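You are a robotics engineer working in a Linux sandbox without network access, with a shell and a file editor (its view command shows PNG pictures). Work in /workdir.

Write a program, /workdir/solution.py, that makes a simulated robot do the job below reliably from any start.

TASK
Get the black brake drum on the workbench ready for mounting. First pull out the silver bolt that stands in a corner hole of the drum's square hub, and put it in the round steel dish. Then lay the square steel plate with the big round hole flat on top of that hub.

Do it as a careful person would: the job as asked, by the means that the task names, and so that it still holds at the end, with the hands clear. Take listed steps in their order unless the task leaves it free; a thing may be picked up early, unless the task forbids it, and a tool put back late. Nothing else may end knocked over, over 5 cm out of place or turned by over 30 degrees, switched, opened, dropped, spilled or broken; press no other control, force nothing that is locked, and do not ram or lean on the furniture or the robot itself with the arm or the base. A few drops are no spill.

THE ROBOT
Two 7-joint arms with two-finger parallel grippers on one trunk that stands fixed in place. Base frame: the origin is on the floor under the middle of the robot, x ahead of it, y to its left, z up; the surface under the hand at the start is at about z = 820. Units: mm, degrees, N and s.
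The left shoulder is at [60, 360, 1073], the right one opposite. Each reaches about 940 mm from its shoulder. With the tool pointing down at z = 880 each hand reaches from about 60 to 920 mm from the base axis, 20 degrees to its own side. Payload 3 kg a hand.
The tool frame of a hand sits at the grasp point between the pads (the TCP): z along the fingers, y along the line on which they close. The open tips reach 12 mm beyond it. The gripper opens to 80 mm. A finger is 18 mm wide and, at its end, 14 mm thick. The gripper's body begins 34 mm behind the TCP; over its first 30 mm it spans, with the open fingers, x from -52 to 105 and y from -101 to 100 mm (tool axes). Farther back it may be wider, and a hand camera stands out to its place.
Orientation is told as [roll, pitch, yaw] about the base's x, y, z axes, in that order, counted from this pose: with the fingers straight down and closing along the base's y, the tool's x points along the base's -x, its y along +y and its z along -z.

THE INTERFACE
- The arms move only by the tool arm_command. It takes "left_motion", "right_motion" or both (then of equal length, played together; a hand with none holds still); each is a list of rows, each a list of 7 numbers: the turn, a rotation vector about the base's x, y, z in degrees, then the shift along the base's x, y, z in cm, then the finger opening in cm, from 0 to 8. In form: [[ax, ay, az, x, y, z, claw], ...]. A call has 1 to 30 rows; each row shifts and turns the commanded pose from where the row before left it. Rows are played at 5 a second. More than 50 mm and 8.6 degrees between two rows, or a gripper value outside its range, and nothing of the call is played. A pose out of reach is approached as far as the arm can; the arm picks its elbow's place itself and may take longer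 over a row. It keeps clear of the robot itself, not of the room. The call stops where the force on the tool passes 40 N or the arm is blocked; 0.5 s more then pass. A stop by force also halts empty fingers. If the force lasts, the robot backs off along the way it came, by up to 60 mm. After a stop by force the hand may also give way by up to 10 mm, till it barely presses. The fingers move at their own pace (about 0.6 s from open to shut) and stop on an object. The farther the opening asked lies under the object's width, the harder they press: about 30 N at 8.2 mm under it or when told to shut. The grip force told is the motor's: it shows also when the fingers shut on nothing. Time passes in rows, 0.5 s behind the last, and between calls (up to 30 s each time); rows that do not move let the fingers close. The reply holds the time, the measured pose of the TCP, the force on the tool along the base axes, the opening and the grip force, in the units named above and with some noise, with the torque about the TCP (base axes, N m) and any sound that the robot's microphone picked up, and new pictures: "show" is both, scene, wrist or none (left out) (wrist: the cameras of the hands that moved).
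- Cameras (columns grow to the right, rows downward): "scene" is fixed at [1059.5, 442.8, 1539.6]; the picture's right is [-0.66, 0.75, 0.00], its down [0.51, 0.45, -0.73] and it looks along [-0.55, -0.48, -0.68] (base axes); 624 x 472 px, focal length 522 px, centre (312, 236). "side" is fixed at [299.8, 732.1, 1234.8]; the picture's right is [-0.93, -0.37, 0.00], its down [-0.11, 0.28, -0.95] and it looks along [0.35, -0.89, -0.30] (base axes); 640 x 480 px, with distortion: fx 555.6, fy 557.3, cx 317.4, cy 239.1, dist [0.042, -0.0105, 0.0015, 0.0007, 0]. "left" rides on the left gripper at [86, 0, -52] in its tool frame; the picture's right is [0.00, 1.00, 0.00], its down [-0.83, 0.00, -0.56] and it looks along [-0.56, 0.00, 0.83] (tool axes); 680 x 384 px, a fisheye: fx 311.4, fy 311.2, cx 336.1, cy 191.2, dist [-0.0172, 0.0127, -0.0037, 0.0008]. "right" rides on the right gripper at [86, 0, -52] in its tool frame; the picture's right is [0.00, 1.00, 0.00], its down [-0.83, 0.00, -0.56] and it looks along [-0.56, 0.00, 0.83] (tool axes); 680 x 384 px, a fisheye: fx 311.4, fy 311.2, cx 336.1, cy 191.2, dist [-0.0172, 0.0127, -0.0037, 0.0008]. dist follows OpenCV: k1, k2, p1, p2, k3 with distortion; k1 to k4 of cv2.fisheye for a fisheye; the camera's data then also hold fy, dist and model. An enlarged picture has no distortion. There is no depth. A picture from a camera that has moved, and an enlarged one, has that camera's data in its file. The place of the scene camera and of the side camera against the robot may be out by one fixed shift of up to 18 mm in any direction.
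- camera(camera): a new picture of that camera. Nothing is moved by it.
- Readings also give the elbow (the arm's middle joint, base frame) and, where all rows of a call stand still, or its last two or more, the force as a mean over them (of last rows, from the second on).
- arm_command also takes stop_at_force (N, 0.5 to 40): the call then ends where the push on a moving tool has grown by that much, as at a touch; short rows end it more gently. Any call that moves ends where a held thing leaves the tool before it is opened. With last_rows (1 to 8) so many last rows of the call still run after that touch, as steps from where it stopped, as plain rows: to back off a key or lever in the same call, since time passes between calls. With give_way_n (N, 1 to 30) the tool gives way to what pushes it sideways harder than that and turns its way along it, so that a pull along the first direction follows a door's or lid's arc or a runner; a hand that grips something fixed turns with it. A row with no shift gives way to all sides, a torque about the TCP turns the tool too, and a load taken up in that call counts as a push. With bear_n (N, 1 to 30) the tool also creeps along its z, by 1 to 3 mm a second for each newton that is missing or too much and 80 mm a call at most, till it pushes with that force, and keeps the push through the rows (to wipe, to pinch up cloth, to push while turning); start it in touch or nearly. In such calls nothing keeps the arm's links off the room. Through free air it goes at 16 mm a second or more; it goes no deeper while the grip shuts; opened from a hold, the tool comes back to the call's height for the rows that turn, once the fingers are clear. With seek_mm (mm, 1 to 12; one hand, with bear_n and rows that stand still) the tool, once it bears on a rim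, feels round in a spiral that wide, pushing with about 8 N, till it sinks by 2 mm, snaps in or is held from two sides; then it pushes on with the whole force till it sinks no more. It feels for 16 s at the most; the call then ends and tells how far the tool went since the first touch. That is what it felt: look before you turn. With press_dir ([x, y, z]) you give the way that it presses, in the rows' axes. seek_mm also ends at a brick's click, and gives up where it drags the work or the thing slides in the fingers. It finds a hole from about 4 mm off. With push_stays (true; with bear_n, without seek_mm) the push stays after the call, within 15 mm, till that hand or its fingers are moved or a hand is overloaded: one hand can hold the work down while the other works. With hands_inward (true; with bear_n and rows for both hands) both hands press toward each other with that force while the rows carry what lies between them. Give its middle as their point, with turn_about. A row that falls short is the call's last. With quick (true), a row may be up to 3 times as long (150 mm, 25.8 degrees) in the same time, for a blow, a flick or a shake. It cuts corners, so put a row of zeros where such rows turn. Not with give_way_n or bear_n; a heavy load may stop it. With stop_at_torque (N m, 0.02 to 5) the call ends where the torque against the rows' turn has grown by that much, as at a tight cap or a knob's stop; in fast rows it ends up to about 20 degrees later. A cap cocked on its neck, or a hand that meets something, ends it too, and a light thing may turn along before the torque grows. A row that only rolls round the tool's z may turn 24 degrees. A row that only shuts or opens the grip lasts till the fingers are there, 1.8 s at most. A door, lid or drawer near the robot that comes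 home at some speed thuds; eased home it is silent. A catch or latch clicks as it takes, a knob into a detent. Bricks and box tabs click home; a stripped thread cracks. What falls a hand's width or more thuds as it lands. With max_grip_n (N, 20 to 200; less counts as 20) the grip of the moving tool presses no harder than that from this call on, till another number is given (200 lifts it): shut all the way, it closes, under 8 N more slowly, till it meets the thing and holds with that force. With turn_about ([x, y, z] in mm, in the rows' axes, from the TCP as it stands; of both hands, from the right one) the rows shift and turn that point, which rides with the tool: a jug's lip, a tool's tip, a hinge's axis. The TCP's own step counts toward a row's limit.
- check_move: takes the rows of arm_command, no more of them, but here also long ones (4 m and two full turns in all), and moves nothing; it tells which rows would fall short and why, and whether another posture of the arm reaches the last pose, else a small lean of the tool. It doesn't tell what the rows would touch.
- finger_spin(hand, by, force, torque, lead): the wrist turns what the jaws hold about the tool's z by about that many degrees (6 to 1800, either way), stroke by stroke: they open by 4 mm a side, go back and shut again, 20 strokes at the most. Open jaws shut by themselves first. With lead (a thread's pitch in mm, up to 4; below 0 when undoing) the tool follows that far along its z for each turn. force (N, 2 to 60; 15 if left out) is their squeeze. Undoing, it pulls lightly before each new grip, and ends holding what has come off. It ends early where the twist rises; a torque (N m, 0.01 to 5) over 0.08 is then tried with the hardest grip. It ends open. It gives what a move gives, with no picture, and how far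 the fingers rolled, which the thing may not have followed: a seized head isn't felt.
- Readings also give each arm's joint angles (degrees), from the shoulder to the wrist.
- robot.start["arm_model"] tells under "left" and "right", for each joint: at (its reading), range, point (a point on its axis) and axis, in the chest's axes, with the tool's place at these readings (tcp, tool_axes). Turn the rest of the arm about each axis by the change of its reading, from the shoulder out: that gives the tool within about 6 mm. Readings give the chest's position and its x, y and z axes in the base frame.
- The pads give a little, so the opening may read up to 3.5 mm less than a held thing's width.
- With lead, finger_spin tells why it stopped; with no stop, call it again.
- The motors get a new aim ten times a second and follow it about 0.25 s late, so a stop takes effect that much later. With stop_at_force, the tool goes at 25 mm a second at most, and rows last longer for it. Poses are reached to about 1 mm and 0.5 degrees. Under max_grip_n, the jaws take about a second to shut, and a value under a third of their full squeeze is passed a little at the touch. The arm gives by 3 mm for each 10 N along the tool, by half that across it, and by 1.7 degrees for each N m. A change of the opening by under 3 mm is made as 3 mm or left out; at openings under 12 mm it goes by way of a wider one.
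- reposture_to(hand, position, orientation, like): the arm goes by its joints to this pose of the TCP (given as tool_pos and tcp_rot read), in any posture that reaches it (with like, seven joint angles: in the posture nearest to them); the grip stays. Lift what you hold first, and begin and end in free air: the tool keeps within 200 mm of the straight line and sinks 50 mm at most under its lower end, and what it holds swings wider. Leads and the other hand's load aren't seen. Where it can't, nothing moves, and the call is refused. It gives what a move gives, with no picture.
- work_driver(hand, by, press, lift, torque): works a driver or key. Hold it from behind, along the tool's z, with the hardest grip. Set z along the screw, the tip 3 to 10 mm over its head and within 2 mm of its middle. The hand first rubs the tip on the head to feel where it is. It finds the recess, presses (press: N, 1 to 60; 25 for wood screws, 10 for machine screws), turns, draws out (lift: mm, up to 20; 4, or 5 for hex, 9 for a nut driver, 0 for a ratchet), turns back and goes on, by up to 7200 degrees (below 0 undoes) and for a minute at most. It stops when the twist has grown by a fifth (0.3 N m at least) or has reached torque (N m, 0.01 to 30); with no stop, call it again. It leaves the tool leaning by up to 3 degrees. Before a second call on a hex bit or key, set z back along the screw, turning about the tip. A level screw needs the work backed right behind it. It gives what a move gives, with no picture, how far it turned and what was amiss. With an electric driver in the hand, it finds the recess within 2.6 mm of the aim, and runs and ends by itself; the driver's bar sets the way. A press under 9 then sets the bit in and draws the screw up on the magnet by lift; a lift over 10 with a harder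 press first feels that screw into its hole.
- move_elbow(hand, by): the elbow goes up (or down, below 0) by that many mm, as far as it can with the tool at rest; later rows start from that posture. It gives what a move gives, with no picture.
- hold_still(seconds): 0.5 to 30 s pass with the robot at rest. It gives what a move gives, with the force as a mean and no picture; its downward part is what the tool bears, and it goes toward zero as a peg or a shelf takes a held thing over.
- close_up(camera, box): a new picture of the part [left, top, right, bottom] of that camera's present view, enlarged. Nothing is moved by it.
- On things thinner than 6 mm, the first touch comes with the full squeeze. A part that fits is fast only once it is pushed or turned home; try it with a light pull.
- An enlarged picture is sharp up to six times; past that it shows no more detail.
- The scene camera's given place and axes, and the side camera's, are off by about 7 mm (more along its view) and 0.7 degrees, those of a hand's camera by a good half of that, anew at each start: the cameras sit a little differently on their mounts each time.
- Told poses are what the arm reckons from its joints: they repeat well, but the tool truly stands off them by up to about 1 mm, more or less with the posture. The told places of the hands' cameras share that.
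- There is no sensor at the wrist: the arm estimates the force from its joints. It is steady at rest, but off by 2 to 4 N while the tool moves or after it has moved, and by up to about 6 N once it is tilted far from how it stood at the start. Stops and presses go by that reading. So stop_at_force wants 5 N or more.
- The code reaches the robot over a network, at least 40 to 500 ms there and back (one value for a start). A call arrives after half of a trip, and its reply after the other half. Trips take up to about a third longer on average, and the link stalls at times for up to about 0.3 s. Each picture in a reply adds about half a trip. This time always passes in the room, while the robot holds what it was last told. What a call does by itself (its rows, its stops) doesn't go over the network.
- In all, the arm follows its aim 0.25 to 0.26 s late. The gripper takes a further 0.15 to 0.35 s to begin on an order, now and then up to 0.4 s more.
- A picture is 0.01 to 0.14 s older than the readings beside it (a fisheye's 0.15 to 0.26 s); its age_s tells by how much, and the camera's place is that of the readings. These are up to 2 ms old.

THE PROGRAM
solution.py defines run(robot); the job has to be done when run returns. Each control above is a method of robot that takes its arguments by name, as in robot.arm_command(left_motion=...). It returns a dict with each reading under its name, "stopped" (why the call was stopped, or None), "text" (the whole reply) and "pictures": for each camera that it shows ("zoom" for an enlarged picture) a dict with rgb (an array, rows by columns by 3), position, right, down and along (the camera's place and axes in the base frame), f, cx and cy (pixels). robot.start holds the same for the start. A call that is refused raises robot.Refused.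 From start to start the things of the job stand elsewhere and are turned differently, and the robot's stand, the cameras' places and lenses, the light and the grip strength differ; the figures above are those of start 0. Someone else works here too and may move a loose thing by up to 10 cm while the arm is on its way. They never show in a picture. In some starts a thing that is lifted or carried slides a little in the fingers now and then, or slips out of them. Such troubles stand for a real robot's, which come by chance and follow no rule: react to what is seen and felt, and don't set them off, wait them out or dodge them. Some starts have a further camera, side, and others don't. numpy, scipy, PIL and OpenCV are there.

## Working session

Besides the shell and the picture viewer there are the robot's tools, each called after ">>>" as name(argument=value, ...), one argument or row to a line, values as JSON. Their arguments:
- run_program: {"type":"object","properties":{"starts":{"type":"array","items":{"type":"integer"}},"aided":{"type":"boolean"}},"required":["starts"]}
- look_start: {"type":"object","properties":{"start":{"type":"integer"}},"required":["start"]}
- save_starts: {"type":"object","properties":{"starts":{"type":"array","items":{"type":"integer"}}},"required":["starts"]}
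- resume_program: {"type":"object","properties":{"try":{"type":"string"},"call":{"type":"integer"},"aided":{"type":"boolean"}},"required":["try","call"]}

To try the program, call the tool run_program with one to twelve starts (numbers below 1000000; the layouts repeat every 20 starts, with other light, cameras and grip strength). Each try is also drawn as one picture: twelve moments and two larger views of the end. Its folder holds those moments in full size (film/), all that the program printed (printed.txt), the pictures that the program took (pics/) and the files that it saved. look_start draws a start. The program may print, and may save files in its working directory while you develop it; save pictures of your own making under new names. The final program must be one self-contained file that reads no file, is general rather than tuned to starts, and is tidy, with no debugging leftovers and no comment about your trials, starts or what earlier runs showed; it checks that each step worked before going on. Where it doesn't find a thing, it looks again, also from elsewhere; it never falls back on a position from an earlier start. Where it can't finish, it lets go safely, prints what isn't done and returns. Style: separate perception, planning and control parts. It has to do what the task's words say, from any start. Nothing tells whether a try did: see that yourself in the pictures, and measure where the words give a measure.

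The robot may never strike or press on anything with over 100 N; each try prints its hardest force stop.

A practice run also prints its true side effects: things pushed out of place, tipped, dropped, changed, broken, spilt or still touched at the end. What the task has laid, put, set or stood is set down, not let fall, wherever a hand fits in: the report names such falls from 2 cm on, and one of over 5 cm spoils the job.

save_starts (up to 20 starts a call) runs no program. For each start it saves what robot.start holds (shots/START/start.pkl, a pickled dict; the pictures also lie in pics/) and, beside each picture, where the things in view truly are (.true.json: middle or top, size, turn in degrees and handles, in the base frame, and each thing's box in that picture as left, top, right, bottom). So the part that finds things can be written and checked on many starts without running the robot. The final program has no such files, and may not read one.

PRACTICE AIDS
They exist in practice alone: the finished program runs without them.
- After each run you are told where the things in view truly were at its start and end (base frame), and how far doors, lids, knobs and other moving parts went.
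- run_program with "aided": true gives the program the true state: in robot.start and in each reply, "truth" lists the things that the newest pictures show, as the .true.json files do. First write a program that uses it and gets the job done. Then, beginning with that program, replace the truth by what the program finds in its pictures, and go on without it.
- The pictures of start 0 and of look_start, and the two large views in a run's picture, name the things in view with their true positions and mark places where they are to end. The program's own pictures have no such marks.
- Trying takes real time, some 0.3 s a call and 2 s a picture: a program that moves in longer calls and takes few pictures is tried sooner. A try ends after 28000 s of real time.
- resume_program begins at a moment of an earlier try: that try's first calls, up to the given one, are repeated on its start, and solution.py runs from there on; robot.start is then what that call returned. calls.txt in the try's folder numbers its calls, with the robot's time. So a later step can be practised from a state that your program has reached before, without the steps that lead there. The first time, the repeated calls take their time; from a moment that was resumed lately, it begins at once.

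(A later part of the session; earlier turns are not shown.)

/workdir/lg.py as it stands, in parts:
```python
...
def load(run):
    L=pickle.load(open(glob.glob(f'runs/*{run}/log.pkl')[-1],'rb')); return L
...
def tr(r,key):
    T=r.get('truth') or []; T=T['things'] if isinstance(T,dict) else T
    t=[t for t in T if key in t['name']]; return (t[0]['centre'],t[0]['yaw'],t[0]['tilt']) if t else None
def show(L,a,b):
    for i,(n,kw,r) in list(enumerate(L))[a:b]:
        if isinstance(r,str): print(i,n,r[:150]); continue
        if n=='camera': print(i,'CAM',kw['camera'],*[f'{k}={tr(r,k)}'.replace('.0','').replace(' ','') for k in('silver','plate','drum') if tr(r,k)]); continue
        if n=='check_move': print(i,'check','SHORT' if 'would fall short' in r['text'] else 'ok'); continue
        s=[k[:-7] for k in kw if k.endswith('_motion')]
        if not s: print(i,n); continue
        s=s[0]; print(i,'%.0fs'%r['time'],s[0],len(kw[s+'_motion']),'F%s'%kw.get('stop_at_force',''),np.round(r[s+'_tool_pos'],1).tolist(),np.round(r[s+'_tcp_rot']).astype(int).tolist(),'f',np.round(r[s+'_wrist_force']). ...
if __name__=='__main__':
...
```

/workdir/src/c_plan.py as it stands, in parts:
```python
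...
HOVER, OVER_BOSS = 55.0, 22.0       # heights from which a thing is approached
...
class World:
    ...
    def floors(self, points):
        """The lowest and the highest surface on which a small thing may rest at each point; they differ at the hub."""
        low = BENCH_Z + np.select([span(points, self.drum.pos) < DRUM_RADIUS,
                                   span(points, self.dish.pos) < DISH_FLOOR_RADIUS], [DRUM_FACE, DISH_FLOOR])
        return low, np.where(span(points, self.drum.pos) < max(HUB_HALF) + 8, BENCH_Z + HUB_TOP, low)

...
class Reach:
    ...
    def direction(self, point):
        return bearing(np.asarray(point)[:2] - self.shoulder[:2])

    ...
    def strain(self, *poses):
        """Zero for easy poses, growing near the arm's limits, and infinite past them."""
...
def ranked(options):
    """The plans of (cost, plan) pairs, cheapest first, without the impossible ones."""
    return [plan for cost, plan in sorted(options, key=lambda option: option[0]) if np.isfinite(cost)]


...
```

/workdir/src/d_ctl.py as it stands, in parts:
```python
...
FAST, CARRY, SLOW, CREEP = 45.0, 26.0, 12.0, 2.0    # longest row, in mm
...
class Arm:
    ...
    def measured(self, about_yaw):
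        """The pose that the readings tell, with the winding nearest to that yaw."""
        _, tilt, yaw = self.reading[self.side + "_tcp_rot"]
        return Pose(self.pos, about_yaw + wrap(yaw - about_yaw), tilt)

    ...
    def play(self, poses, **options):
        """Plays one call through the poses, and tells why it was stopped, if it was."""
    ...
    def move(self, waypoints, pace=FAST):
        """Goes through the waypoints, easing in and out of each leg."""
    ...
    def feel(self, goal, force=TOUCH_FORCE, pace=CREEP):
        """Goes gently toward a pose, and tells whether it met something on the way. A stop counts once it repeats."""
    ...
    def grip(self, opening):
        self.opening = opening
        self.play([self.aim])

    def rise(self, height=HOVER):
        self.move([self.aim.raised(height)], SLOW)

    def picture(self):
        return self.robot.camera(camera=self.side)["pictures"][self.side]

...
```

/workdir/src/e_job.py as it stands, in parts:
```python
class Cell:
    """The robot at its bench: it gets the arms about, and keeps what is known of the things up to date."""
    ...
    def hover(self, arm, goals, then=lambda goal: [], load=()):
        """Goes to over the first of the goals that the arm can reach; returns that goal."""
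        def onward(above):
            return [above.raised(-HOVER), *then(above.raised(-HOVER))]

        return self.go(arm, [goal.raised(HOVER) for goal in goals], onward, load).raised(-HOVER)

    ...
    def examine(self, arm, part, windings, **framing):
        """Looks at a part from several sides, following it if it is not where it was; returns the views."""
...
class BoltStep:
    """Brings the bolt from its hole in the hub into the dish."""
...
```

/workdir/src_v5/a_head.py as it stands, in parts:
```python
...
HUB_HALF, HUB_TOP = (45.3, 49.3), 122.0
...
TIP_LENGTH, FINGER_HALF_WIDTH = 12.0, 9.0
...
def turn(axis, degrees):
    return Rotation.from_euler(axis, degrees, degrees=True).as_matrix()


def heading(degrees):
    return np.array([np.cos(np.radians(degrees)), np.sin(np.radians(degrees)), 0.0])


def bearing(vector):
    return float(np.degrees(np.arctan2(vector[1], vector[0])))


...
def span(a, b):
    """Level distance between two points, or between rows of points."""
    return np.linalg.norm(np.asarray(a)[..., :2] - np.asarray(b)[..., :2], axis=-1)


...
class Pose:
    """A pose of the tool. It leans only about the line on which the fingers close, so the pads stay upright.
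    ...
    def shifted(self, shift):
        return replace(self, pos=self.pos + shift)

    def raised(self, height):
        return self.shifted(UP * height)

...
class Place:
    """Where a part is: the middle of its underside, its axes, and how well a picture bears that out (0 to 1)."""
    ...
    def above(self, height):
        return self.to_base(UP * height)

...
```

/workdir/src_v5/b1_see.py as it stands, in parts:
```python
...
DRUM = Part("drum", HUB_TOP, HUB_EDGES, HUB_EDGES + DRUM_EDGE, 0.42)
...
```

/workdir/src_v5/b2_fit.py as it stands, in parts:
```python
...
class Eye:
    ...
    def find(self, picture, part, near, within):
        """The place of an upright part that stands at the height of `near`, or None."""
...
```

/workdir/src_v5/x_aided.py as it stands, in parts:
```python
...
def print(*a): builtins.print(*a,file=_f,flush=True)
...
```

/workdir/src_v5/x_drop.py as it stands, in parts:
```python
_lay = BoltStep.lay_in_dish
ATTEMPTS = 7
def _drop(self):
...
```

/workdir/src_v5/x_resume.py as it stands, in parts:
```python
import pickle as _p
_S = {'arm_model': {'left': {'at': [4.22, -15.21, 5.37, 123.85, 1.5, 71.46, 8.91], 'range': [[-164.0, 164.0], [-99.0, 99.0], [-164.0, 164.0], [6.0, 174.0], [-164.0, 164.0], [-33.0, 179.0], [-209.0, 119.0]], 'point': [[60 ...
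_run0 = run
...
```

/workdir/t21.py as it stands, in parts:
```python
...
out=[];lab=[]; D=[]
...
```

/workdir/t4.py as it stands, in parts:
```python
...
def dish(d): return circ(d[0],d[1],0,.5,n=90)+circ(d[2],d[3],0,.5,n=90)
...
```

View /workdir/v/m.png

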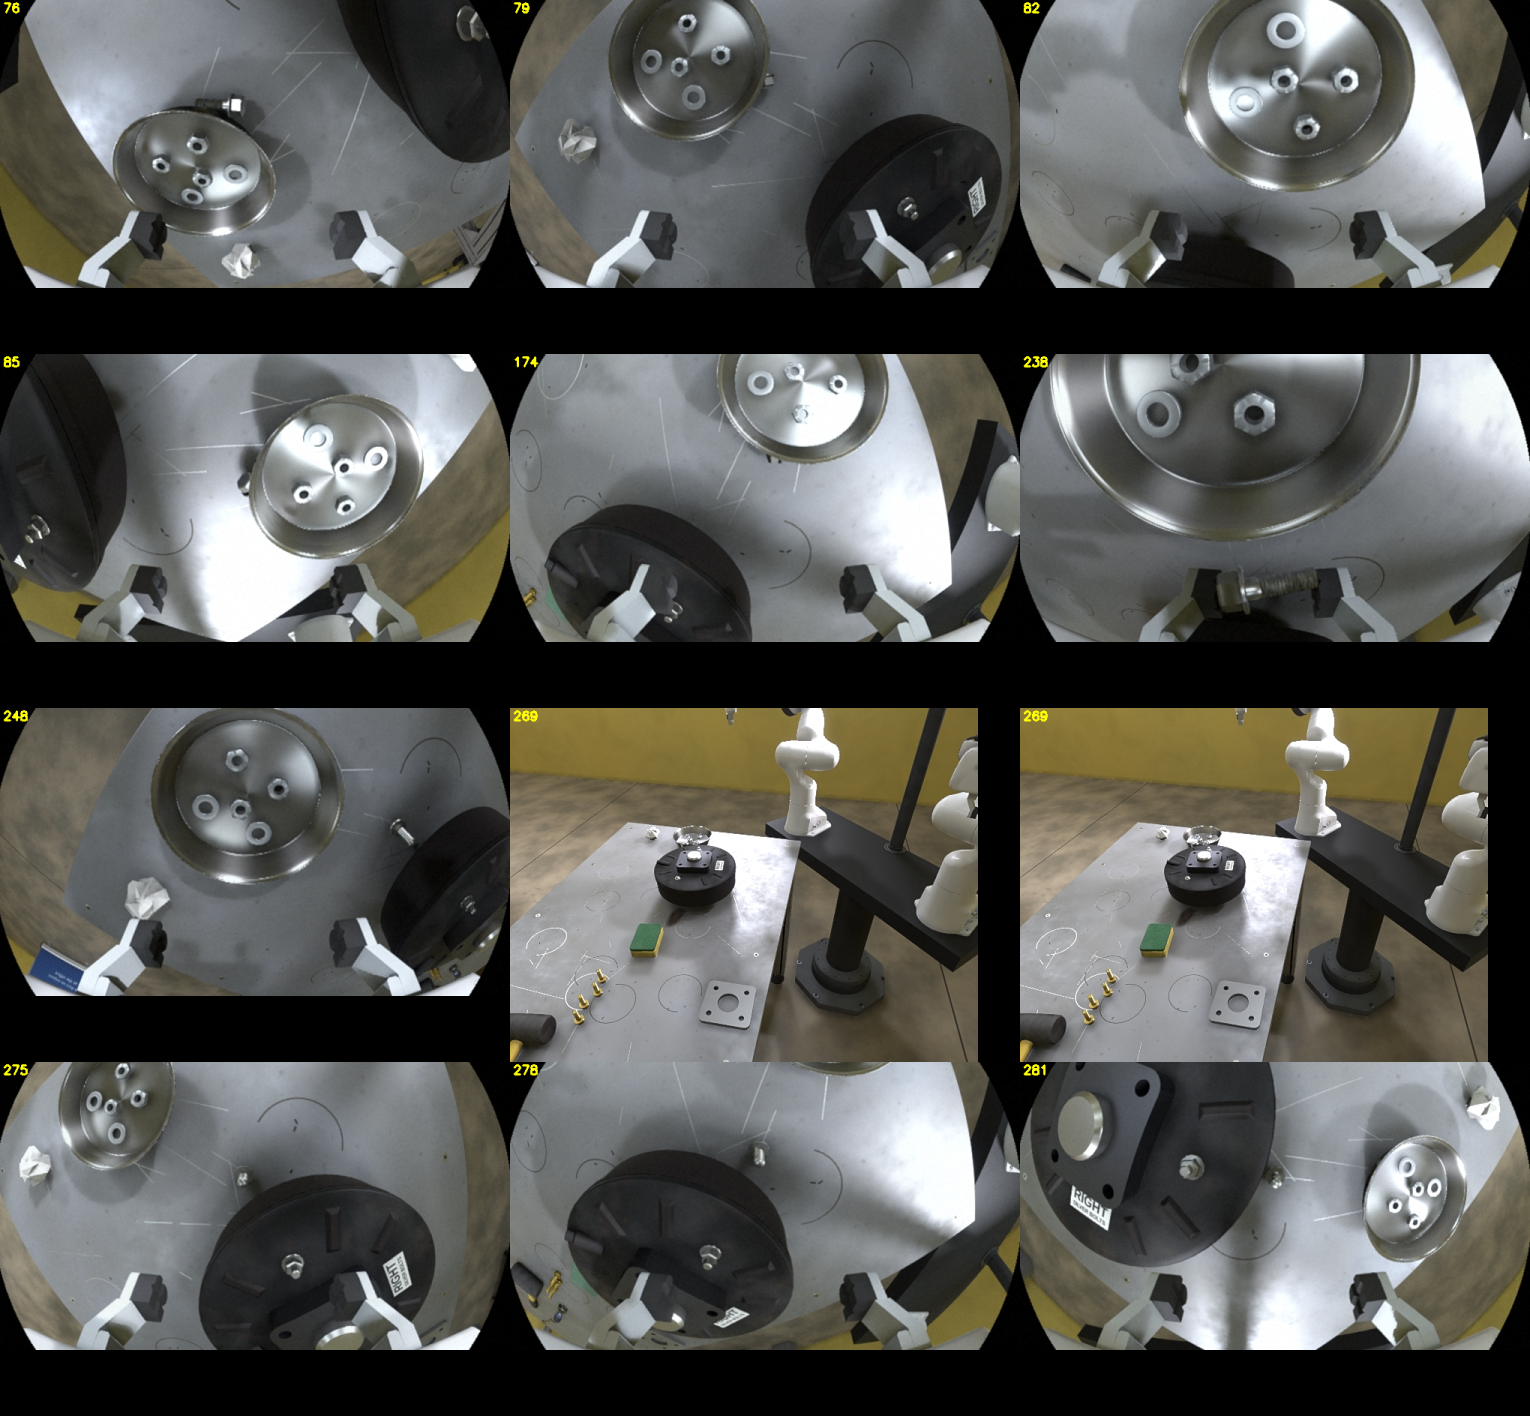

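```bash
cd /workdir && cat > src/x_score.py <<'E'

_insp = BoltStep.inspect
def _truth2(reply, key):
    T = reply.get('truth') or []; T = T['things'] if isinstance(T, dict) else T
    t = [t for t in T if key in t['name']]
    return np.array([*t[0]['centre'], t[0]['tilt']]) if t else None
_fit = fit_bolt
_fits = []
def fit_bolt(views, centre, floors, changes=None):
    b = _fit(views, centre, floors, changes)
    _fits.append(dict(views=[(cv2.imencode('.jpg', v.picture['rgb'], [1, 97])[1], {k: x for k, x in v.picture.items() if k != 'rgb'}, v.pos, v.axes) for v in views], centre=centre, drum=floors.__self__.drum.pos, dish=floors.__self__.dish.pos,
                      changes=(changes.grid[0, 0], changes.amounts.astype(np.float16)) if changes else None, fit=(b.pos, b.axes, b.score)))
    return b
def _i(self, spot, changes=None):
    b = _insp(self, spot, changes)
    ts = [t for t in (_truth2(r, 'silver') for n, kw, r in self.cell.robot.log[::-1] if not isinstance(r, str)) if t is not None]
    t = ts[0]
    if _fits: _fits[-1]['truth'] = t
    import pickle; pickle.dump(_fits, open('fits.pkl', 'wb'))
    print('fit %.2f miss %.0f lean %.0f/%.0f spot %.0f' % (b.score, np.linalg.norm(b.pos - t[:3]), b.lean, t[3], span(spot, t)))
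    return b
BoltStep.inspect = _i
E
ls runs/*/log.pkl | wc -l; ls /tmp/*.py; ls *.py *.pkl 2>/dev/null; nproc; grep -l "drop\|slip\|left the tool" runs/*/printed.txt | wc -l
```

```text
130
/tmp/bc.py
/tmp/chk90.py
/tmp/collect.py
/tmp/d105.py
/tmp/hov.py
/tmp/p105.py
/tmp/plansim.py
/tmp/seq.py
/tmp/sol_new.py
/tmp/sol_old.py
/tmp/solution_v3.py
/tmp/solution_v4.py
D.pkl
I19.pkl
I21.pkl
R25.pkl
ds.py
ed.py
geo.py
h.py
lg.py
mont.py
solution.py
t1.py
t10.py
t11.py
t12.py
t13.py
t14.py
t14_new.py
t15.py
t16.py
t17.py
t18.py
t19.py
t2.py
t20.py
t21.py
t22.py
t23.py
t24.py
t25.py
t26.py
t27.py
t28.py
t29.py
t3.py
t30.py
t31.py
t32.py
t33.py
t4.py
t5.py
t6.py
t7.py
t8.py
t9.py
tab.py
v5_solution.py
x1.py
x2.py
xlib.py
2
53
```

```bash
cd /workdir && sed -i 's/^ATTEMPTS = 7/ATTEMPTS = 8/' src/x_drop.py && ./build.sh "x_drop.py x_score.py x_dev.py" && cat build.sh
```

```text
2018 ../solution.py
#!/bin/bash
cd /workdir/src; cat a_head.py b1_see.py b2_fit.py b3_bolt.py c_plan.py d_ctl.py e_job.py $1 > ../solution.py; python3 -m py_compile ../solution.py && wc -l ../solution.py
```

>>> run_program(
  starts=[60,61,62,64,65,68,69,70,72,73,74,77],
  aided=true,
)

```text
start 60: the program ran to its end; ended at 290 s after 179 calls; force stops 0; side effects: none; picture: runs/047_start60/film.png
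truly, at the start (base frame, mm): silver flange bolt middle [743.0, 17.0, 939.0], turned -135.0 degrees; steel parts dish middle [587.0, -179.0, 841.0], turned -91.0 degrees; steel setting plate middle [706.0, 215.0, 825.0], turned -34.0 degrees; right brake drum middle [792.0, 14.0, 888.0], turned -135.0 degrees; nut middle [599.0, -181.0, 838.0], turned -26.0 degrees; washer middle [610.0, -212.0, 835.0], turned -96.0 degrees; nut middle [560.0, -197.0, 838.0], turned -56.0 degrees; nut middle [570.0, -153.0, 838.0], turned -86.0 degrees; washer middle [618.0, -154.0, 835.0], turned -96.0 degrees
truly, at the end (base frame, mm): silver flange bolt middle [612.0, -195.0, 842.0], turned -70.0 degrees; steel parts dish middle [587.0, -180.0, 841.0], turned -91.0 degrees; steel setting plate middle [706.0, 215.0, 825.0], turned -34.0 degrees; right brake drum middle [792.0, 14.0, 888.0], turned -135.0 degrees
[44 67s] Trouble: drop 3.
[84 121s] fit 0.82 miss 1 lean 0/0 spot 1
[97 162s] Trouble: drop 11.
[137 216s] fit 0.64 miss 2 lean 70/79 spot 16
[176 280s] fit 0.55 miss 2 lean 80/79 spot 2

start 61: the program ran to its end; ended at 776 s after 376 calls; force stops 0; side effects: drum right bolt1 was dropped, not set down; silver flange bolt was let fall 12 cm into its place; picture: runs/047_start61/film.png
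truly, at the start (base frame, mm): silver flange bolt middle [750.0, -296.0, 939.0], turned 159.0 degrees; steel parts dish middle [438.0, -69.0, 841.0], turned 86.0 degrees; steel setting plate middle [697.0, 173.0, 825.0], turned -58.0 degrees; right brake drum middle [767.0, -342.0, 888.0], turned 159.0 degrees; washer middle [417.0, -36.0, 835.0], turned 81.0 degrees; nut middle [427.0, -67.0, 838.0], turned 151.0 degrees; washer middle [406.0, -93.0, 835.0], turned 81.0 degrees; nut middle [466.0, -53.0, 838.0], turned 121.0 degrees; nut middle [454.0, -97.0, 838.0], turned 91.0 degrees
truly, at the end (base frame, mm): silver flange bolt middle [436.0, -42.0, 842.0], turned -77.0 degrees; steel parts dish middle [438.0, -69.0, 841.0], turned 86.0 degrees; steel setting plate middle [697.0, 173.0, 825.0], turned -58.0 degrees; right brake drum middle [767.0, -342.0, 888.0], turned 159.0 degrees
[45 82s] Trouble: drop 1.
[85 151s] fit 0.32 miss 152 lean 100/0 spot 102
[98 181s] fit 0.34 miss 59 lean 170/0 spot 17
[111 208s] fit 0.30 miss 538 lean 90/0 spot 506
[124 237s] fit 0.21 miss 500 lean 60/0 spot 450
[134 254s] fit 0.36 miss 484 lean 70/0 spot 472
[134 254s] Trouble: the dropped bolt is nowhere to be seen.
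[173 322s] fit 0.38 miss 60 lean 170/0 spot 18
[186 349s] fit 0.23 miss 512 lean 100/0 spot 461
[199 380s] fit 0.32 miss 152 lean 110/0 spot 100
[212 408s] fit 0.21 miss 398 lean 100/0 spot 333
[225 436s] fit 0.50 miss 65 lean 90/0 spot 43
[232 462s] Trouble: the fingers missed the bolt.
[272 534s] fit 0.87 miss 2 lean 70/79 spot 1
[286 588s] Trouble: drop 17.
[326 656s] fit 0.52 miss 1 lean 90/79 spot 15
[373 763s] fit 0.65 miss 2 lean 70/79 spot 2

start 62: the program ran to its end; ended at 317 s after 186 calls; force stops 0; side effects: drum right bolt1 was dropped, not set down; silver flange bolt was let fall 10 cm into its place; picture: runs/047_start62/film.png
truly, at the start (base frame, mm): silver flange bolt middle [708.0, -89.0, 939.0], turned -135.0 degrees; steel parts dish middle [504.0, -182.0, 841.0], turned -162.0 degrees; steel setting plate middle [663.0, 197.0, 825.0], turned 66.0 degrees; right brake drum middle [757.0, -92.0, 888.0], turned -135.0 degrees; washer middle [481.0, -214.0, 835.0], turned -167.0 degrees; nut middle [507.0, -193.0, 838.0], turned -97.0 degrees; washer middle [538.0, -203.0, 835.0], turned -167.0 degrees; nut middle [479.0, -162.0, 838.0], turned -127.0 degrees; nut middle [524.0, -157.0, 838.0], turned -157.0 degrees
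truly, at the end (base frame, mm): silver flange bolt middle [547.0, -178.0, 842.0], turned -105.0 degrees; steel parts dish middle [508.0, -183.0, 841.0], turned -163.0 degrees; steel setting plate middle [663.0, 197.0, 825.0], turned 66.0 degrees; right brake drum middle [756.0, -92.0, 888.0], turned -135.0 degrees
[44 68s] Trouble: drop 3.
[84 122s] fit 0.93 miss 3 lean 70/79 spot 7
[97 165s] Trouble: drop 16.
[137 218s] fit 0.58 miss 2 lean 90/79 spot 12
[183 306s] fit 0.68 miss 2 lean 80/79 spot 7

start 64: the program ran to its end; ended at 320 s after 178 calls; force stops 0; side effects: none; picture: runs/047_start64/film.png
truly, at the start (base frame, mm): silver flange bolt middle [710.0, -152.0, 939.0], turned -50.0 degrees; steel parts dish middle [394.0, -18.0, 841.0], turned 133.0 degrees; steel setting plate middle [897.0, 306.0, 825.0], turned -118.0 degrees; right brake drum middle [718.0, -104.0, 888.0], turned -50.0 degrees; washer middle [389.0, -57.0, 835.0], turned 128.0 degrees; nut middle [425.0, -25.0, 838.0], turned 138.0 degrees; nut middle [384.0, -25.0, 838.0], turned -162.0 degrees
truly, at the end (base frame, mm): silver flange bolt middle [387.0, -6.0, 842.0], turned 127.0 degrees; steel parts dish middle [394.0, -18.0, 841.0], turned 133.0 degrees; steel setting plate middle [897.0, 306.0, 825.0], turned -118.0 degrees; right brake drum middle [718.0, -104.0, 888.0], turned -50.0 degrees
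[44 72s] Trouble: drop 6.
[84 128s] fit 0.72 miss 2 lean 0/0 spot 2
[98 174s] Trouble: drop 12.
[138 232s] fit 0.62 miss 2 lean 80/79 spot 5
[175 308s] fit 0.62 miss 1 lean 80/79 spot 1

start 65: the program ran to its end; ended at 1017 s after 574 calls; force stops 1, the hardest at 40 N; side effects: drum right bolt1 was dropped, not set down; silver flange bolt was let fall 15 cm into its place; picture: runs/047_start65/film.png
truly, at the start (base frame, mm): silver flange bolt middle [711.0, -111.0, 939.0], turned -138.0 degrees; steel parts dish middle [532.0, 21.0, 841.0], turned 123.0 degrees; steel setting plate middle [842.0, 377.0, 825.0], turned 160.0 degrees; right brake drum middle [759.0, -116.0, 888.0], turned -137.0 degrees; washer middle [520.0, -17.0, 835.0], turned 118.0 degrees; nut middle [561.0, 9.0, 838.0], turned 128.0 degrees; nut middle [521.0, 16.0, 838.0], turned -172.0 degrees; nut middle [544.0, 51.0, 838.0], turned 158.0 degrees; washer middle [495.0, 35.0, 835.0], turned 118.0 degrees
truly, at the end (base frame, mm): silver flange bolt middle [640.0, -113.0, 828.0], turned 26.0 degrees; steel parts dish middle [532.0, 21.0, 841.0], turned 123.0 degrees; steel setting plate middle [842.0, 377.0, 825.0], turned 160.0 degrees; right brake drum middle [759.0, -116.0, 888.0], turned -137.0 degrees
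[44 68s] Trouble: drop 4.
[84 124s] fit 0.40 miss 18 lean 170/79 spot 17
[97 149s] fit 0.26 miss 357 lean 90/79 spot 346
[110 176s] fit 0.37 miss 15 lean 170/79 spot 47
[124 201s] fit 0.45 miss 127 lean 80/79 spot 54
[137 224s] fit 0.50 miss 156 lean 180/79 spot 143
[143 242s] Trouble: the thing to be drawn along was not felt where it was seen.
[183 297s] fit 0.38 miss 16 lean 170/79 spot 17
[196 323s] fit 0.40 miss 17 lean 170/79 spot 47
[210 348s] fit 0.48 miss 129 lean 80/79 spot 53
[218 379s] Trouble: the fingers missed the bolt.
[258 438s] fit 0.43 miss 24 lean 60/79 spot 18
[271 463s] fit 0.47 miss 129 lean 90/79 spot 54
[280 496s] Trouble: the bolt has slipped out.
[320 555s] fit 0.39 miss 18 lean 170/79 spot 17
[333 580s] fit 0.47 miss 127 lean 80/79 spot 53
[341 611s] Trouble: the fingers missed the bolt.
[381 669s] fit 0.41 miss 23 lean 60/79 spot 17
[394 694s] fit 0.49 miss 128 lean 80/79 spot 54
[401 724s] Trouble: the fingers missed the bolt.
[441 783s] fit 0.40 miss 16 lean 170/79 spot 17
[454 808s] fit 0.43 miss 128 lean 80/79 spot 55
[467 832s] fit 0.37 miss 17 lean 170/79 spot 47
[481 857s] fit 0.41 miss 173 lean 10/79 spot 136
[495 882s] fit 0.41 miss 217 lean 10/79 spot 164
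[495 882s] Trouble: the dropped bolt is nowhere to be seen.
[533 940s] fit 0.36 miss 19 lean 170/79 spot 17
[546 965s] fit 0.46 miss 127 lean 80/79 spot 55
[559 989s] fit 0.38 miss 15 lean 170/79 spot 47
[570 1007s] fit 0.31 miss 309 lean 70/79 spot 282
[570 1007s] fit 0.00 miss 389 lean 0/79 spot 389
[570 1007s] Trouble: the dropped bolt is nowhere to be seen.
[572 1012s] Not done: the bolt is not in the dish.
[572 1012s] Not done: the plate does not lie flat on the hub.

start 68: the program ran to its end; ended at 648 s after 403 calls; force stops 0; side effects: drum right bolt1 was dropped, not set down; silver flange bolt was let fall 12 cm into its place; picture: runs/047_start68/film.png
truly, at the start (base frame, mm): silver flange bolt middle [794.0, -101.0, 939.0], turned -46.0 degrees; steel parts dish middle [482.0, -92.0, 841.0], turned 175.0 degrees; steel setting plate middle [928.0, 474.0, 825.0], turned -143.0 degrees; right brake drum middle [798.0, -52.0, 888.0], turned -45.0 degrees; washer middle [505.0, -124.0, 835.0], turned 170.0 degrees; nut middle [480.0, -104.0, 838.0], turned -120.0 degrees; washer middle [448.0, -112.0, 835.0], turned 170.0 degrees; nut middle [510.0, -76.0, 838.0], turned -180.0 degrees; nut middle [467.0, -64.0, 838.0], turned -150.0 degrees
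truly, at the end (base frame, mm): silver flange bolt middle [673.0, -75.0, 828.0], turned -146.0 degrees; steel parts dish middle [482.0, -92.0, 841.0], turned 175.0 degrees; steel setting plate middle [928.0, 474.0, 825.0], turned -143.0 degrees; right brake drum middle [798.0, -52.0, 888.0], turned -45.0 degrees
[44 68s] Trouble: drop 12.
[84 123s] fit 0.66 miss 1 lean 80/79 spot 16
[95 149s] Trouble: the fingers missed the bolt.
[136 205s] fit 0.51 miss 1 lean 80/79 spot 9
[136 205s] Trouble: neither hand can get at the dropped bolt.
[176 269s] fit 0.55 miss 1 lean 80/79 spot 8
[176 269s] Trouble: neither hand can get at the dropped bolt.
[216 333s] fit 0.50 miss 4 lean 70/79 spot 8
[216 333s] Trouble: neither hand can get at the dropped bolt.
[256 397s] fit 0.50 miss 1 lean 80/79 spot 8
[256 397s] Trouble: neither hand can get at the dropped bolt.
[296 460s] fit 0.53 miss 1 lean 90/79 spot 8
[305 478s] Trouble: the fingers missed the bolt.
[346 538s] fit 0.41 miss 4 lean 70/79 spot 12
[359 561s] fit 0.46 miss 209 lean 170/79 spot 203
[372 586s] fit 0.44 miss 179 lean 170/79 spot 189
[385 611s] fit 0.36 miss 341 lean 70/79 spot 333
[398 634s] fit 0.33 miss 168 lean 60/79 spot 126
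[398 634s] Trouble: the dropped bolt is nowhere to be seen.
[400 638s] Not done: the bolt is not in the dish.
[400 638s] Not done: the plate does not lie flat on the hub.

start 69: the program ran to its end; ended at 314 s after 179 calls; force stops 1, the hardest at 40 N; side effects: drum right bolt1 was dropped, not set down; silver flange bolt was let fall 11 cm into its place; picture: runs/047_start69/film.png
truly, at the start (base frame, mm): silver flange bolt middle [662.0, -101.0, 939.0], turned -152.0 degrees; steel parts dish middle [357.0, -103.0, 841.0], turned -92.0 degrees; steel setting plate middle [336.0, 136.0, 825.0], turned 94.0 degrees; right brake drum middle [708.0, -118.0, 888.0], turned -152.0 degrees; sponge middle [560.0, 180.0, 836.0]; washer middle [379.0, -136.0, 835.0], turned -97.0 degrees; yellow flange bolt middle [612.0, 315.0, 840.0], turned 21.0 degrees; crumpled paper ball middle [801.0, -352.0, 846.0], turned -90.0 degrees; nut middle [369.0, -105.0, 838.0], turned -27.0 degrees; yellow flange bolt middle [600.0, 350.0, 840.0], turned -16.0 degrees; nut middle [330.0, -120.0, 838.0], turned -57.0 degrees; washer middle [388.0, -79.0, 835.0], turned -97.0 degrees; yellow flange bolt middle [612.0, 385.0, 840.0], turned -53.0 degrees
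truly, at the end (base frame, mm): silver flange bolt middle [398.0, -101.0, 854.0], turned 166.0 degrees; steel parts dish middle [357.0, -103.0, 841.0], turned -92.0 degrees; steel setting plate middle [336.0, 136.0, 825.0], turned 94.0 degrees; right brake drum middle [708.0, -118.0, 888.0], turned -152.0 degrees
[44 72s] Trouble: drop 11.
[84 132s] fit 0.63 miss 2 lean 90/79 spot 8
[99 175s] Trouble: drop 13.
[139 232s] fit 0.51 miss 2 lean 90/90 spot 12
[176 302s] fit 0.49 miss 56 lean 180/180 spot 54

start 70: the program ran to its end; ended at 646 s after 334 calls; force stops 1, the hardest at 40 N; side effects: drum right bolt1 was dropped, not set down; silver flange bolt was let fall 10 cm into its place; picture: runs/047_start70/film.png
truly, at the start (base frame, mm): silver flange bolt middle [464.0, 419.0, 939.0], turned 79.0 degrees; steel parts dish middle [315.0, 85.0, 841.0], turned -8.0 degrees; steel setting plate middle [321.0, 652.0, 825.0], turned 61.0 degrees; right brake drum middle [422.0, 394.0, 888.0], turned 79.0 degrees; nut middle [329.0, 56.0, 838.0], turned 27.0 degrees; nut middle [286.0, 71.0, 838.0], turned -3.0 degrees; nut middle [318.0, 97.0, 838.0], turned 57.0 degrees; washer middle [350.0, 103.0, 835.0], turned -13.0 degrees; washer middle [294.0, 119.0, 835.0], turned -13.0 degrees; sponge middle [560.0, 630.0, 836.0]
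truly, at the end (base frame, mm): silver flange bolt middle [338.0, 80.0, 842.0], turned 22.0 degrees; steel parts dish middle [316.0, 85.0, 841.0], turned -8.0 degrees; steel setting plate middle [321.0, 652.0, 825.0], turned 61.0 degrees; right brake drum middle [422.0, 394.0, 888.0], turned 79.0 degrees
[48 82s] Trouble: drop 13.
[91 150s] fit 0.61 miss 1 lean 80/79 spot 19
[114 217s] Trouble: drop 17.
[155 286s] fit 0.53 miss 1 lean 140/133 spot 3
[171 336s] Trouble: the left arm was stopped (stopped in row 14 (left hand): the held thing left the tool).
[212 404s] fit 0.62 miss 4 lean 170/180 spot 20
[239 454s] fit 0.58 miss 1 lean 80/79 spot 23
[249 487s] Trouble: the fingers missed the bolt.
[294 562s] fit 0.52 miss 2 lean 90/79 spot 6
[332 637s] fit 0.52 miss 60 lean 180/79 spot 43

start 72: the program ran to its end; ended at 322 s after 176 calls; force stops 0; side effects: none; picture: runs/047_start72/film.png
truly, at the start (base frame, mm): silver flange bolt middle [697.0, -85.0, 939.0], turned -166.0 degrees; steel parts dish middle [451.0, -344.0, 841.0], turned 99.0 degrees; steel setting plate middle [559.0, 365.0, 825.0], turned 43.0 degrees; right brake drum middle [738.0, -113.0, 888.0], turned -166.0 degrees; nut middle [475.0, -322.0, 838.0], turned 134.0 degrees; washer middle [423.0, -316.0, 835.0], turned 94.0 degrees; nut middle [439.0, -345.0, 838.0], turned 164.0 degrees; nut middle [473.0, -368.0, 838.0], turned 104.0 degrees; washer middle [425.0, -374.0, 835.0], turned 94.0 degrees; sponge middle [710.0, 230.0, 836.0]
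truly, at the end (base frame, mm): silver flange bolt middle [464.0, -352.0, 842.0], turned 69.0 degrees; steel parts dish middle [451.0, -344.0, 841.0], turned 99.0 degrees; steel setting plate middle [559.0, 365.0, 825.0], turned 43.0 degrees; right brake drum middle [738.0, -113.0, 888.0], turned -166.0 degrees; washer middle [425.0, -374.0, 835.0], turned 94.0 degrees; nut middle [439.0, -345.0, 838.0], turned 164.0 degrees; nut middle [473.0, -368.0, 838.0], turned 104.0 degrees; washer middle [423.0, -316.0, 835.0], turned 94.0 degrees; nut middle [475.0, -322.0, 838.0], turned 134.0 degrees
[44 73s] Trouble: drop 4.
[84 133s] fit 0.89 miss 2 lean 70/79 spot 14
[96 180s] Trouble: drop 11.
[136 239s] fit 0.74 miss 1 lean 80/79 spot 9
[173 311s] fit 0.66 miss 1 lean 80/79 spot 3

start 73: the program ran to its end; ended at 338 s after 182 calls; force stops 0; side effects: drum right bolt1 was dropped, not set down; silver flange bolt was let fall 11 cm into its place; picture: runs/047_start73/film.png
truly, at the start (base frame, mm): silver flange bolt middle [555.0, 7.0, 939.0], turned -123.0 degrees; steel parts dish middle [567.0, -311.0, 841.0], turned 35.0 degrees; steel setting plate middle [758.0, 256.0, 825.0], turned 90.0 degrees; right brake drum middle [604.0, 14.0, 888.0], turned -123.0 degrees; washer middle [529.0, -301.0, 835.0], turned 30.0 degrees; washer middle [580.0, -274.0, 835.0], turned 30.0 degrees; nut middle [561.0, -301.0, 838.0], turned 100.0 degrees; nut middle [555.0, -341.0, 838.0], turned 40.0 degrees; nut middle [597.0, -323.0, 838.0], turned 70.0 degrees
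truly, at the end (base frame, mm): silver flange bolt middle [584.0, -309.0, 842.0], turned -27.0 degrees; steel parts dish middle [567.0, -311.0, 841.0], turned 35.0 degrees; steel setting plate middle [758.0, 256.0, 825.0], turned 90.0 degrees; right brake drum middle [604.0, 14.0, 888.0], turned -123.0 degrees
[44 75s] Trouble: drop 10.
[84 136s] fit 0.69 miss 1 lean 80/79 spot 15
[100 184s] Trouble: drop 14.
[140 245s] fit 0.58 miss 2 lean 80/84 spot 3
[179 327s] fit 0.55 miss 48 lean 170/79 spot 3

start 74: the program ran to its end; ended at 367 s after 205 calls; force stops 0; side effects: none; picture: runs/047_start74/film.png
truly, at the start (base frame, mm): silver flange bolt middle [654.0, -207.0, 939.0], turned -43.0 degrees; steel parts dish middle [414.0, 1.0, 841.0], turned 123.0 degrees; steel setting plate middle [868.0, 416.0, 825.0], turned 122.0 degrees; right brake drum middle [655.0, -158.0, 888.0], turned -43.0 degrees; washer middle [402.0, -37.0, 835.0], turned 118.0 degrees; nut middle [443.0, -12.0, 838.0], turned 128.0 degrees; nut middle [403.0, -5.0, 838.0], turned -172.0 degrees; nut middle [426.0, 30.0, 838.0], turned 158.0 degrees; washer middle [377.0, 15.0, 835.0], turned 118.0 degrees
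truly, at the end (base frame, mm): silver flange bolt middle [415.0, -27.0, 842.0], turned -25.0 degrees; steel parts dish middle [414.0, 1.0, 841.0], turned 123.0 degrees; steel setting plate middle [868.0, 416.0, 825.0], turned 122.0 degrees; right brake drum middle [655.0, -158.0, 888.0], turned -43.0 degrees
[44 72s] Trouble: drop 8.
[84 129s] fit 0.70 miss 1 lean 80/79 spot 2
[99 178s] Trouble: drop 12.
[139 233s] fit 0.61 miss 2 lean 80/83 spot 5
[164 277s] fit 0.61 miss 2 lean 80/81 spot 4
[202 355s] fit 0.68 miss 1 lean 80/79 spot 6

start 77: the program ran to its end; ended at 557 s after 324 calls; force stops 0; side effects: drum right bolt1 was dropped, not set down; silver flange bolt was let fall 6 cm into its place; picture: runs/047_start77/film.png
truly, at the start (base frame, mm): silver flange bolt middle [526.0, 434.0, 939.0], turned 99.0 degrees; steel parts dish middle [444.0, 72.0, 841.0], turned -44.0 degrees; steel setting plate middle [333.0, 736.0, 825.0], turned -166.0 degrees; right brake drum middle [495.0, 396.0, 888.0], turned 99.0 degrees; nut middle [453.0, 80.0, 838.0], turned 21.0 degrees; nut middle [438.0, 40.0, 838.0], turned -9.0 degrees; washer middle [483.0, 66.0, 835.0], turned -49.0 degrees; sponge middle [560.0, 630.0, 836.0]; nut middle [413.0, 78.0, 838.0], turned -39.0 degrees; washer middle [447.0, 111.0, 835.0], turned -49.0 degrees
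truly, at the end (base frame, mm): silver flange bolt middle [438.0, 53.0, 854.0], turned -160.0 degrees; steel parts dish middle [445.0, 71.0, 841.0], turned -44.0 degrees; steel setting plate middle [333.0, 736.0, 825.0], turned -166.0 degrees; right brake drum middle [495.0, 396.0, 888.0], turned 99.0 degrees
[44 65s] Trouble: drop 2.
[85 123s] fit 0.58 miss 3 lean 0/0 spot 11
[98 166s] Trouble: drop 16.
[139 225s] fit 0.57 miss 3 lean 80/79 spot 16
[150 258s] Trouble: the left arm was stopped (stopped in row 6 (left hand): the held thing left the tool).
[191 319s] fit 0.41 miss 19 lean 170/180 spot 19
[204 343s] fit 0.45 miss 24 lean 170/180 spot 51
[217 367s] fit 0.33 miss 62 lean 110/180 spot 91
[231 390s] fit 0.37 miss 363 lean 90/180 spot 357
[244 415s] fit 0.32 miss 227 lean 80/180 spot 199
[244 415s] Trouble: the dropped bolt is nowhere to be seen.
[284 476s] fit 0.51 miss 2 lean 180/180 spot 19
[322 551s] fit 0.55 miss 1 lean 180/180 spot 2
```

```bash
cd /workdir && ls runs/047_start62 && python - <<'E'
from lg import *
flag={60:0,61:12,62:10,64:0,65:15,68:12,69:11,70:10,72:0,73:11,74:0,77:6}
for run,fl in [(f'047_start{k}',v) for k,v in flag.items()]+[('043_start118',0),('046_start118',0),('046_start103',0),('046_start116',10)]:
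    L=load(run); last=None; out=[]
    for i,(n,kw,r) in enumerate(L):
        if isinstance(r,str) or n!='camera': continue
        t=tr(r,'silver'); d=tr(r,'dish')
        if d: dish=np.array(d[0])
        if t and (last is None or np.linalg.norm(np.subtract(t[0],last))>4):
            last=t[0]; out.append('%d:r%.0f/z%.0f'%(i,np.hypot(*(np.array(last)-dish)[:2]),last[2]))
    print(run,'FLAG',fl,' '.join(out))
E
```

```text
calls.txt
film
film.png
fits.pkl
log.pkl
pics
printed.txt
solution.py
047_start60 FLAG 0 5:r251/z939 51:r224/z939 104:r125/z828 152:r46/z964 156:r31/z899 160:r31/z843
047_start61 FLAG 12 5:r386/z939 52:r375/z962 239:r353/z927 293:r26/z842 350:r16/z964 354:r28/z898 357:r28/z845
047_start62 FLAG 10 5:r224/z939 51:r179/z927 104:r35/z842 161:r31/z964 165:r38/z896 168:r38/z850 174:r39/z842
047_start64 FLAG 0 5:r343/z939 51:r235/z939 105:r87/z828 153:r21/z964 157:r14/z897 160:r15/z849 166:r14/z842
047_start65 FLAG 15 5:r222/z939 51:r172/z828
047_start68 FLAG 12 5:r312/z939 51:r160/z828 103:r187/z828 313:r192/z828
047_start69 FLAG 11 5:r305/z939 51:r124/z828 106:r12/z846 154:r41/z854
047_start70 FLAG 10 5:r366/z939 55:r33/z842 121:r57/z854 178:r49/z854 226:r17/z842 323:r23/z842
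047_start72 FLAG 0 5:r357/z939 51:r338/z927 103:r159/z828 151:r7/z962 155:r15/z895 158:r15/z851 164:r15/z842
047_start73 FLAG 11 5:r318/z939 51:r122/z828 107:r33/z843 155:r19/z965 159:r18/z897 163:r18/z843
047_start74 FLAG 0 5:r318/z939 51:r96/z828 106:r45/z843 152:r35/z843 180:r4/z965 184:r29/z897 187:r29/z851 193:r28/z842
047_start77 FLAG 6 5:r371/z939 51:r344/z962 105:r23/z842 157:r22/z854 298:r21/z975 302:r19/z908 305:r20/z854
043_start118 FLAG 0 5:r408/z939 46:r34/z937 55:r47/z842 116:r28/z962 121:r48/z899 124:r47/z850 131:r44/z842
046_start118 FLAG 0 5:r408/z939 52:r188/z828 96:r191/z881 100:r25/z964 111:r39/z842 156:r31/z842 183:r31/z896 187:r17/z961 191:r33/z897 194:r33/z843
046_start103 FLAG 0 5:r408/z939 107:r12/z944 118:r49/z842 163:r41/z842 190:r33/z842 220:r30/z888 224:r24/z957 235:r48/z842 280:r49/z842 307:r41/z842 334:r33/z842 361:r32/z899 365:r20/z962 369:r35/z896 372:r35/z843
046_start116 FLAG 10 5:r272/z939 52:r69/z828 194:r82/z828 238:r83/z883 248:r163/z840
```

```bash
cd /workdir && python - <<'E'
from lg import *
flag={61:12,62:10,69:11,70:10,73:11,77:6,74:0,64:0,60:0}
for run,fl in [(f'047_start{k}',v) for k,v in flag.items()]+[('043_start118',0),('046_start118',0),('046_start103',0),('046_start106',0),('046_start107',0),('046_start100',0)]:
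    L=load(run); last=None; out=[]
    for i,(n,kw,r) in enumerate(L):
        if isinstance(r,str) or n!='camera': continue
        t=tr(r,'silver')
        if t and t[0][2]<857 and (last is None or np.linalg.norm(np.subtract(t[0],last))>2):
            last=t[0]; out.append((i,np.array(last)))
    print(run,'FLAG',fl,' '.join('%d:%.0f'%(i,np.linalg.norm(p-out[-1][1])) for i,p in out), '| sounds', [(i,r['text'][r['text'].find('sound'):][:60].split('\n')[0]) for i,(n,kw,r) in enumerate(L) if not isinstance(r,str) and 'sound' in r.get('text','')][:4])
E
```

```text
047_start61 FLAG 12 293:43 357:3 364:0 | sounds []
047_start62 FLAG 10 104:18 168:8 174:0 | sounds []
047_start69 FLAG 11 51:88 106:30 154:0 | sounds []
047_start70 FLAG 10 55:22 121:37 178:30 226:7 258:9 323:0 | sounds []
047_start73 FLAG 11 51:110 107:33 163:0 | sounds []
047_start77 FLAG 6 105:17 157:5 305:0 | sounds []
047_start74 FLAG 0 51:99 106:28 152:18 187:9 193:0 | sounds []
047_start64 FLAG 0 105:96 160:7 166:0 | sounds []
047_start60 FLAG 0 104:124 160:0 | sounds []
043_start118 FLAG 0 55:40 124:9 131:0 | sounds []
046_start118 FLAG 0 52:204 111:9 156:4 194:0 | sounds []
046_start103 FLAG 0 118:14 163:6 190:3 235:80 280:80 307:72 334:64 372:0 | sounds []
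046_start106 FLAG 0 58:46 104:49 170:36 228:6 234:0 | sounds []
046_start107 FLAG 0 57:21 101:13 127:9 169:11 214:6 255:8 262:0 | sounds []
046_start100 FLAG 0 66:63 113:59 141:57 189:6 196:0 | sounds []
```

```bash
cd /workdir && cat > src/x_probe.py <<'E'

import pickle
def run(robot):
    s0 = pickle.load(open('/workdir/runs/047_start65/log.pkl', 'rb'))[0][2] if False else None
    robot.start = {**_S, **robot.start, 'pictures': {'scene': {'position': [1059, 442, 1539]}}}
    cell = Cell(robot)
    cell.world.drum = Place(np.array([759., -116, 820]), turn('z', -137)); cell.world.dish = Place(np.array([532., 21, 820]))
    arm = min(cell.arms, key=lambda a: span(a.pos, cell.world.drum.pos)); world = cell.world
    arm.aim = arm.measured(arm.reach.direction(arm.pos) + (100 if arm.side == 'right' else -100))
    cell.examine(arm, DRUM, (55, -55))
    way = heading(bearing(world.drum.pos - np.array([640., -113, 0])))
    poses = [Pose(world.drum.above(HUB_TOP + 3 + TIP_LENGTH), bearing(way) + 90 + 180 * k) for k in range(-2, 3)]
    arm.grip(56)
    pose = cell.hover(arm, ranked((arm.reach.strain(p, p.raised(HOVER), p.shifted(45 * way)), p) for p in poses))
    print(arm.side, pose, arm.feel(pose))
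    for k in range(9):
        r = arm.play([arm.aim.shifted(2.5 * way), arm.aim.shifted(5 * way)])
        print(arm.pos, arm.reading[arm.side + '_wrist_force'], r)
        if r: break
    arm.move([arm.aim.shifted(-7 * way)], SLOW)
    arm.rise()
    arm.picture()
E
python - <<'E'
s=open('/workdir/src/x_resume.py').read()
line=[l for l in s.split('\n') if l.startswith('_S =')][0]
p=open('/workdir/src/x_probe.py').read()
open('/workdir/src/x_probe.py','w').write('\n'+line+'\n'+p)
E
./build.sh x_probe.py; python lg.py 047_start65 68 74 | cut -c1-110
```

```text
1962 ../solution.py
68 100s r 21 F [728.4, -92.9, 1121.6] [0, 0, -36] f [0, -3, 1] w 80.1 
69 CAM right silver=([640,-113,828],26,79) plate=([842,377,825],160,0) drum=([759,-116,888],-137,0)
70 check ok
71 105s r 19 F [342.1, -491.3, 1223.4] [0, 0, -25] f [1, -1, 2] w 80.1 
72 CAM scene silver=([640,-113,828],26,79) plate=([842,377,825],160,0) drum=([759,-116,888],-137,0)
73 check ok
```

>>> resume_program(
  try="047_start65",
  call=72,
  aided=true,
)

```text
start 65: the program ran to its end; ended at 142 s after 22 calls; force stops 0; side effects: drum right bolt1 was dropped, not set down; silver flange bolt was let fall 15 cm into its place; picture: runs/048_start65/film.png
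truly, at the start (base frame, mm): silver flange bolt middle [711.0, -111.0, 939.0], turned -138.0 degrees; steel parts dish middle [532.0, 21.0, 841.0], turned 123.0 degrees; steel setting plate middle [842.0, 377.0, 825.0], turned 160.0 degrees; right brake drum middle [759.0, -116.0, 888.0], turned -137.0 degrees; washer middle [520.0, -17.0, 835.0], turned 118.0 degrees; nut middle [561.0, 9.0, 838.0], turned 128.0 degrees; nut middle [521.0, 16.0, 838.0], turned -172.0 degrees; nut middle [544.0, 51.0, 838.0], turned 158.0 degrees; washer middle [495.0, 35.0, 835.0], turned 118.0 degrees
truly, at the end (base frame, mm): silver flange bolt middle [640.0, -113.0, 828.0], turned 26.0 degrees; steel parts dish middle [532.0, 21.0, 841.0], turned 123.0 degrees; steel setting plate middle [842.0, 377.0, 825.0], turned 160.0 degrees; right brake drum middle [791.0, -114.0, 888.0], turned -136.0 degrees; sponge middle [912.0, 120.0, 836.0]; nut middle [561.0, 9.0, 838.0], turned 128.0 degrees; washer middle [520.0, -17.0, 835.0], turned 118.0 degrees; nut middle [544.0, 51.0, 838.0], turned 158.0 degrees; nut middle [521.0, 16.0, 838.0], turned -172.0 degrees; crumpled paper ball middle [706.0, -426.0, 846.0], turned -135.0 degrees; washer middle [495.0, 35.0, 835.0], turned 118.0 degrees; yellow flange bolt middle [1044.0, 179.0, 840.0], turned -24.0 degrees
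right Pose(pos=array([ 759.73921432, -115.3365884 ,  957.        ]), yaw=88.88207330038227, tilt=0.0) False
[ 764.2 -115.1  955.3] [0.6, 0.2, -0.1] None
[ 766.7 -114.7  955.5] [-12.7, -3.1, 2.3] None
[ 768.8 -113.9  955.5] [-20.7, -3.4, 4.1] None
[ 773.8 -113.2  955.6] [-20.1, -1.3, 2.3] None
[ 779.9 -113.9  955.4] [-18.1, -2.1, 2.0] None
[ 784.8 -113.2  955.6] [-17.2, -2.3, 4.6] None
[ 790.  -113.2  955.8] [-16.9, -2.0, 3.3] None
[ 794.8 -113.2  955.8] [-20.4, -2.4, 4.1] None
[ 799.8 -112.9  955.9] [-18.2, -0.4, 2.5] None
```

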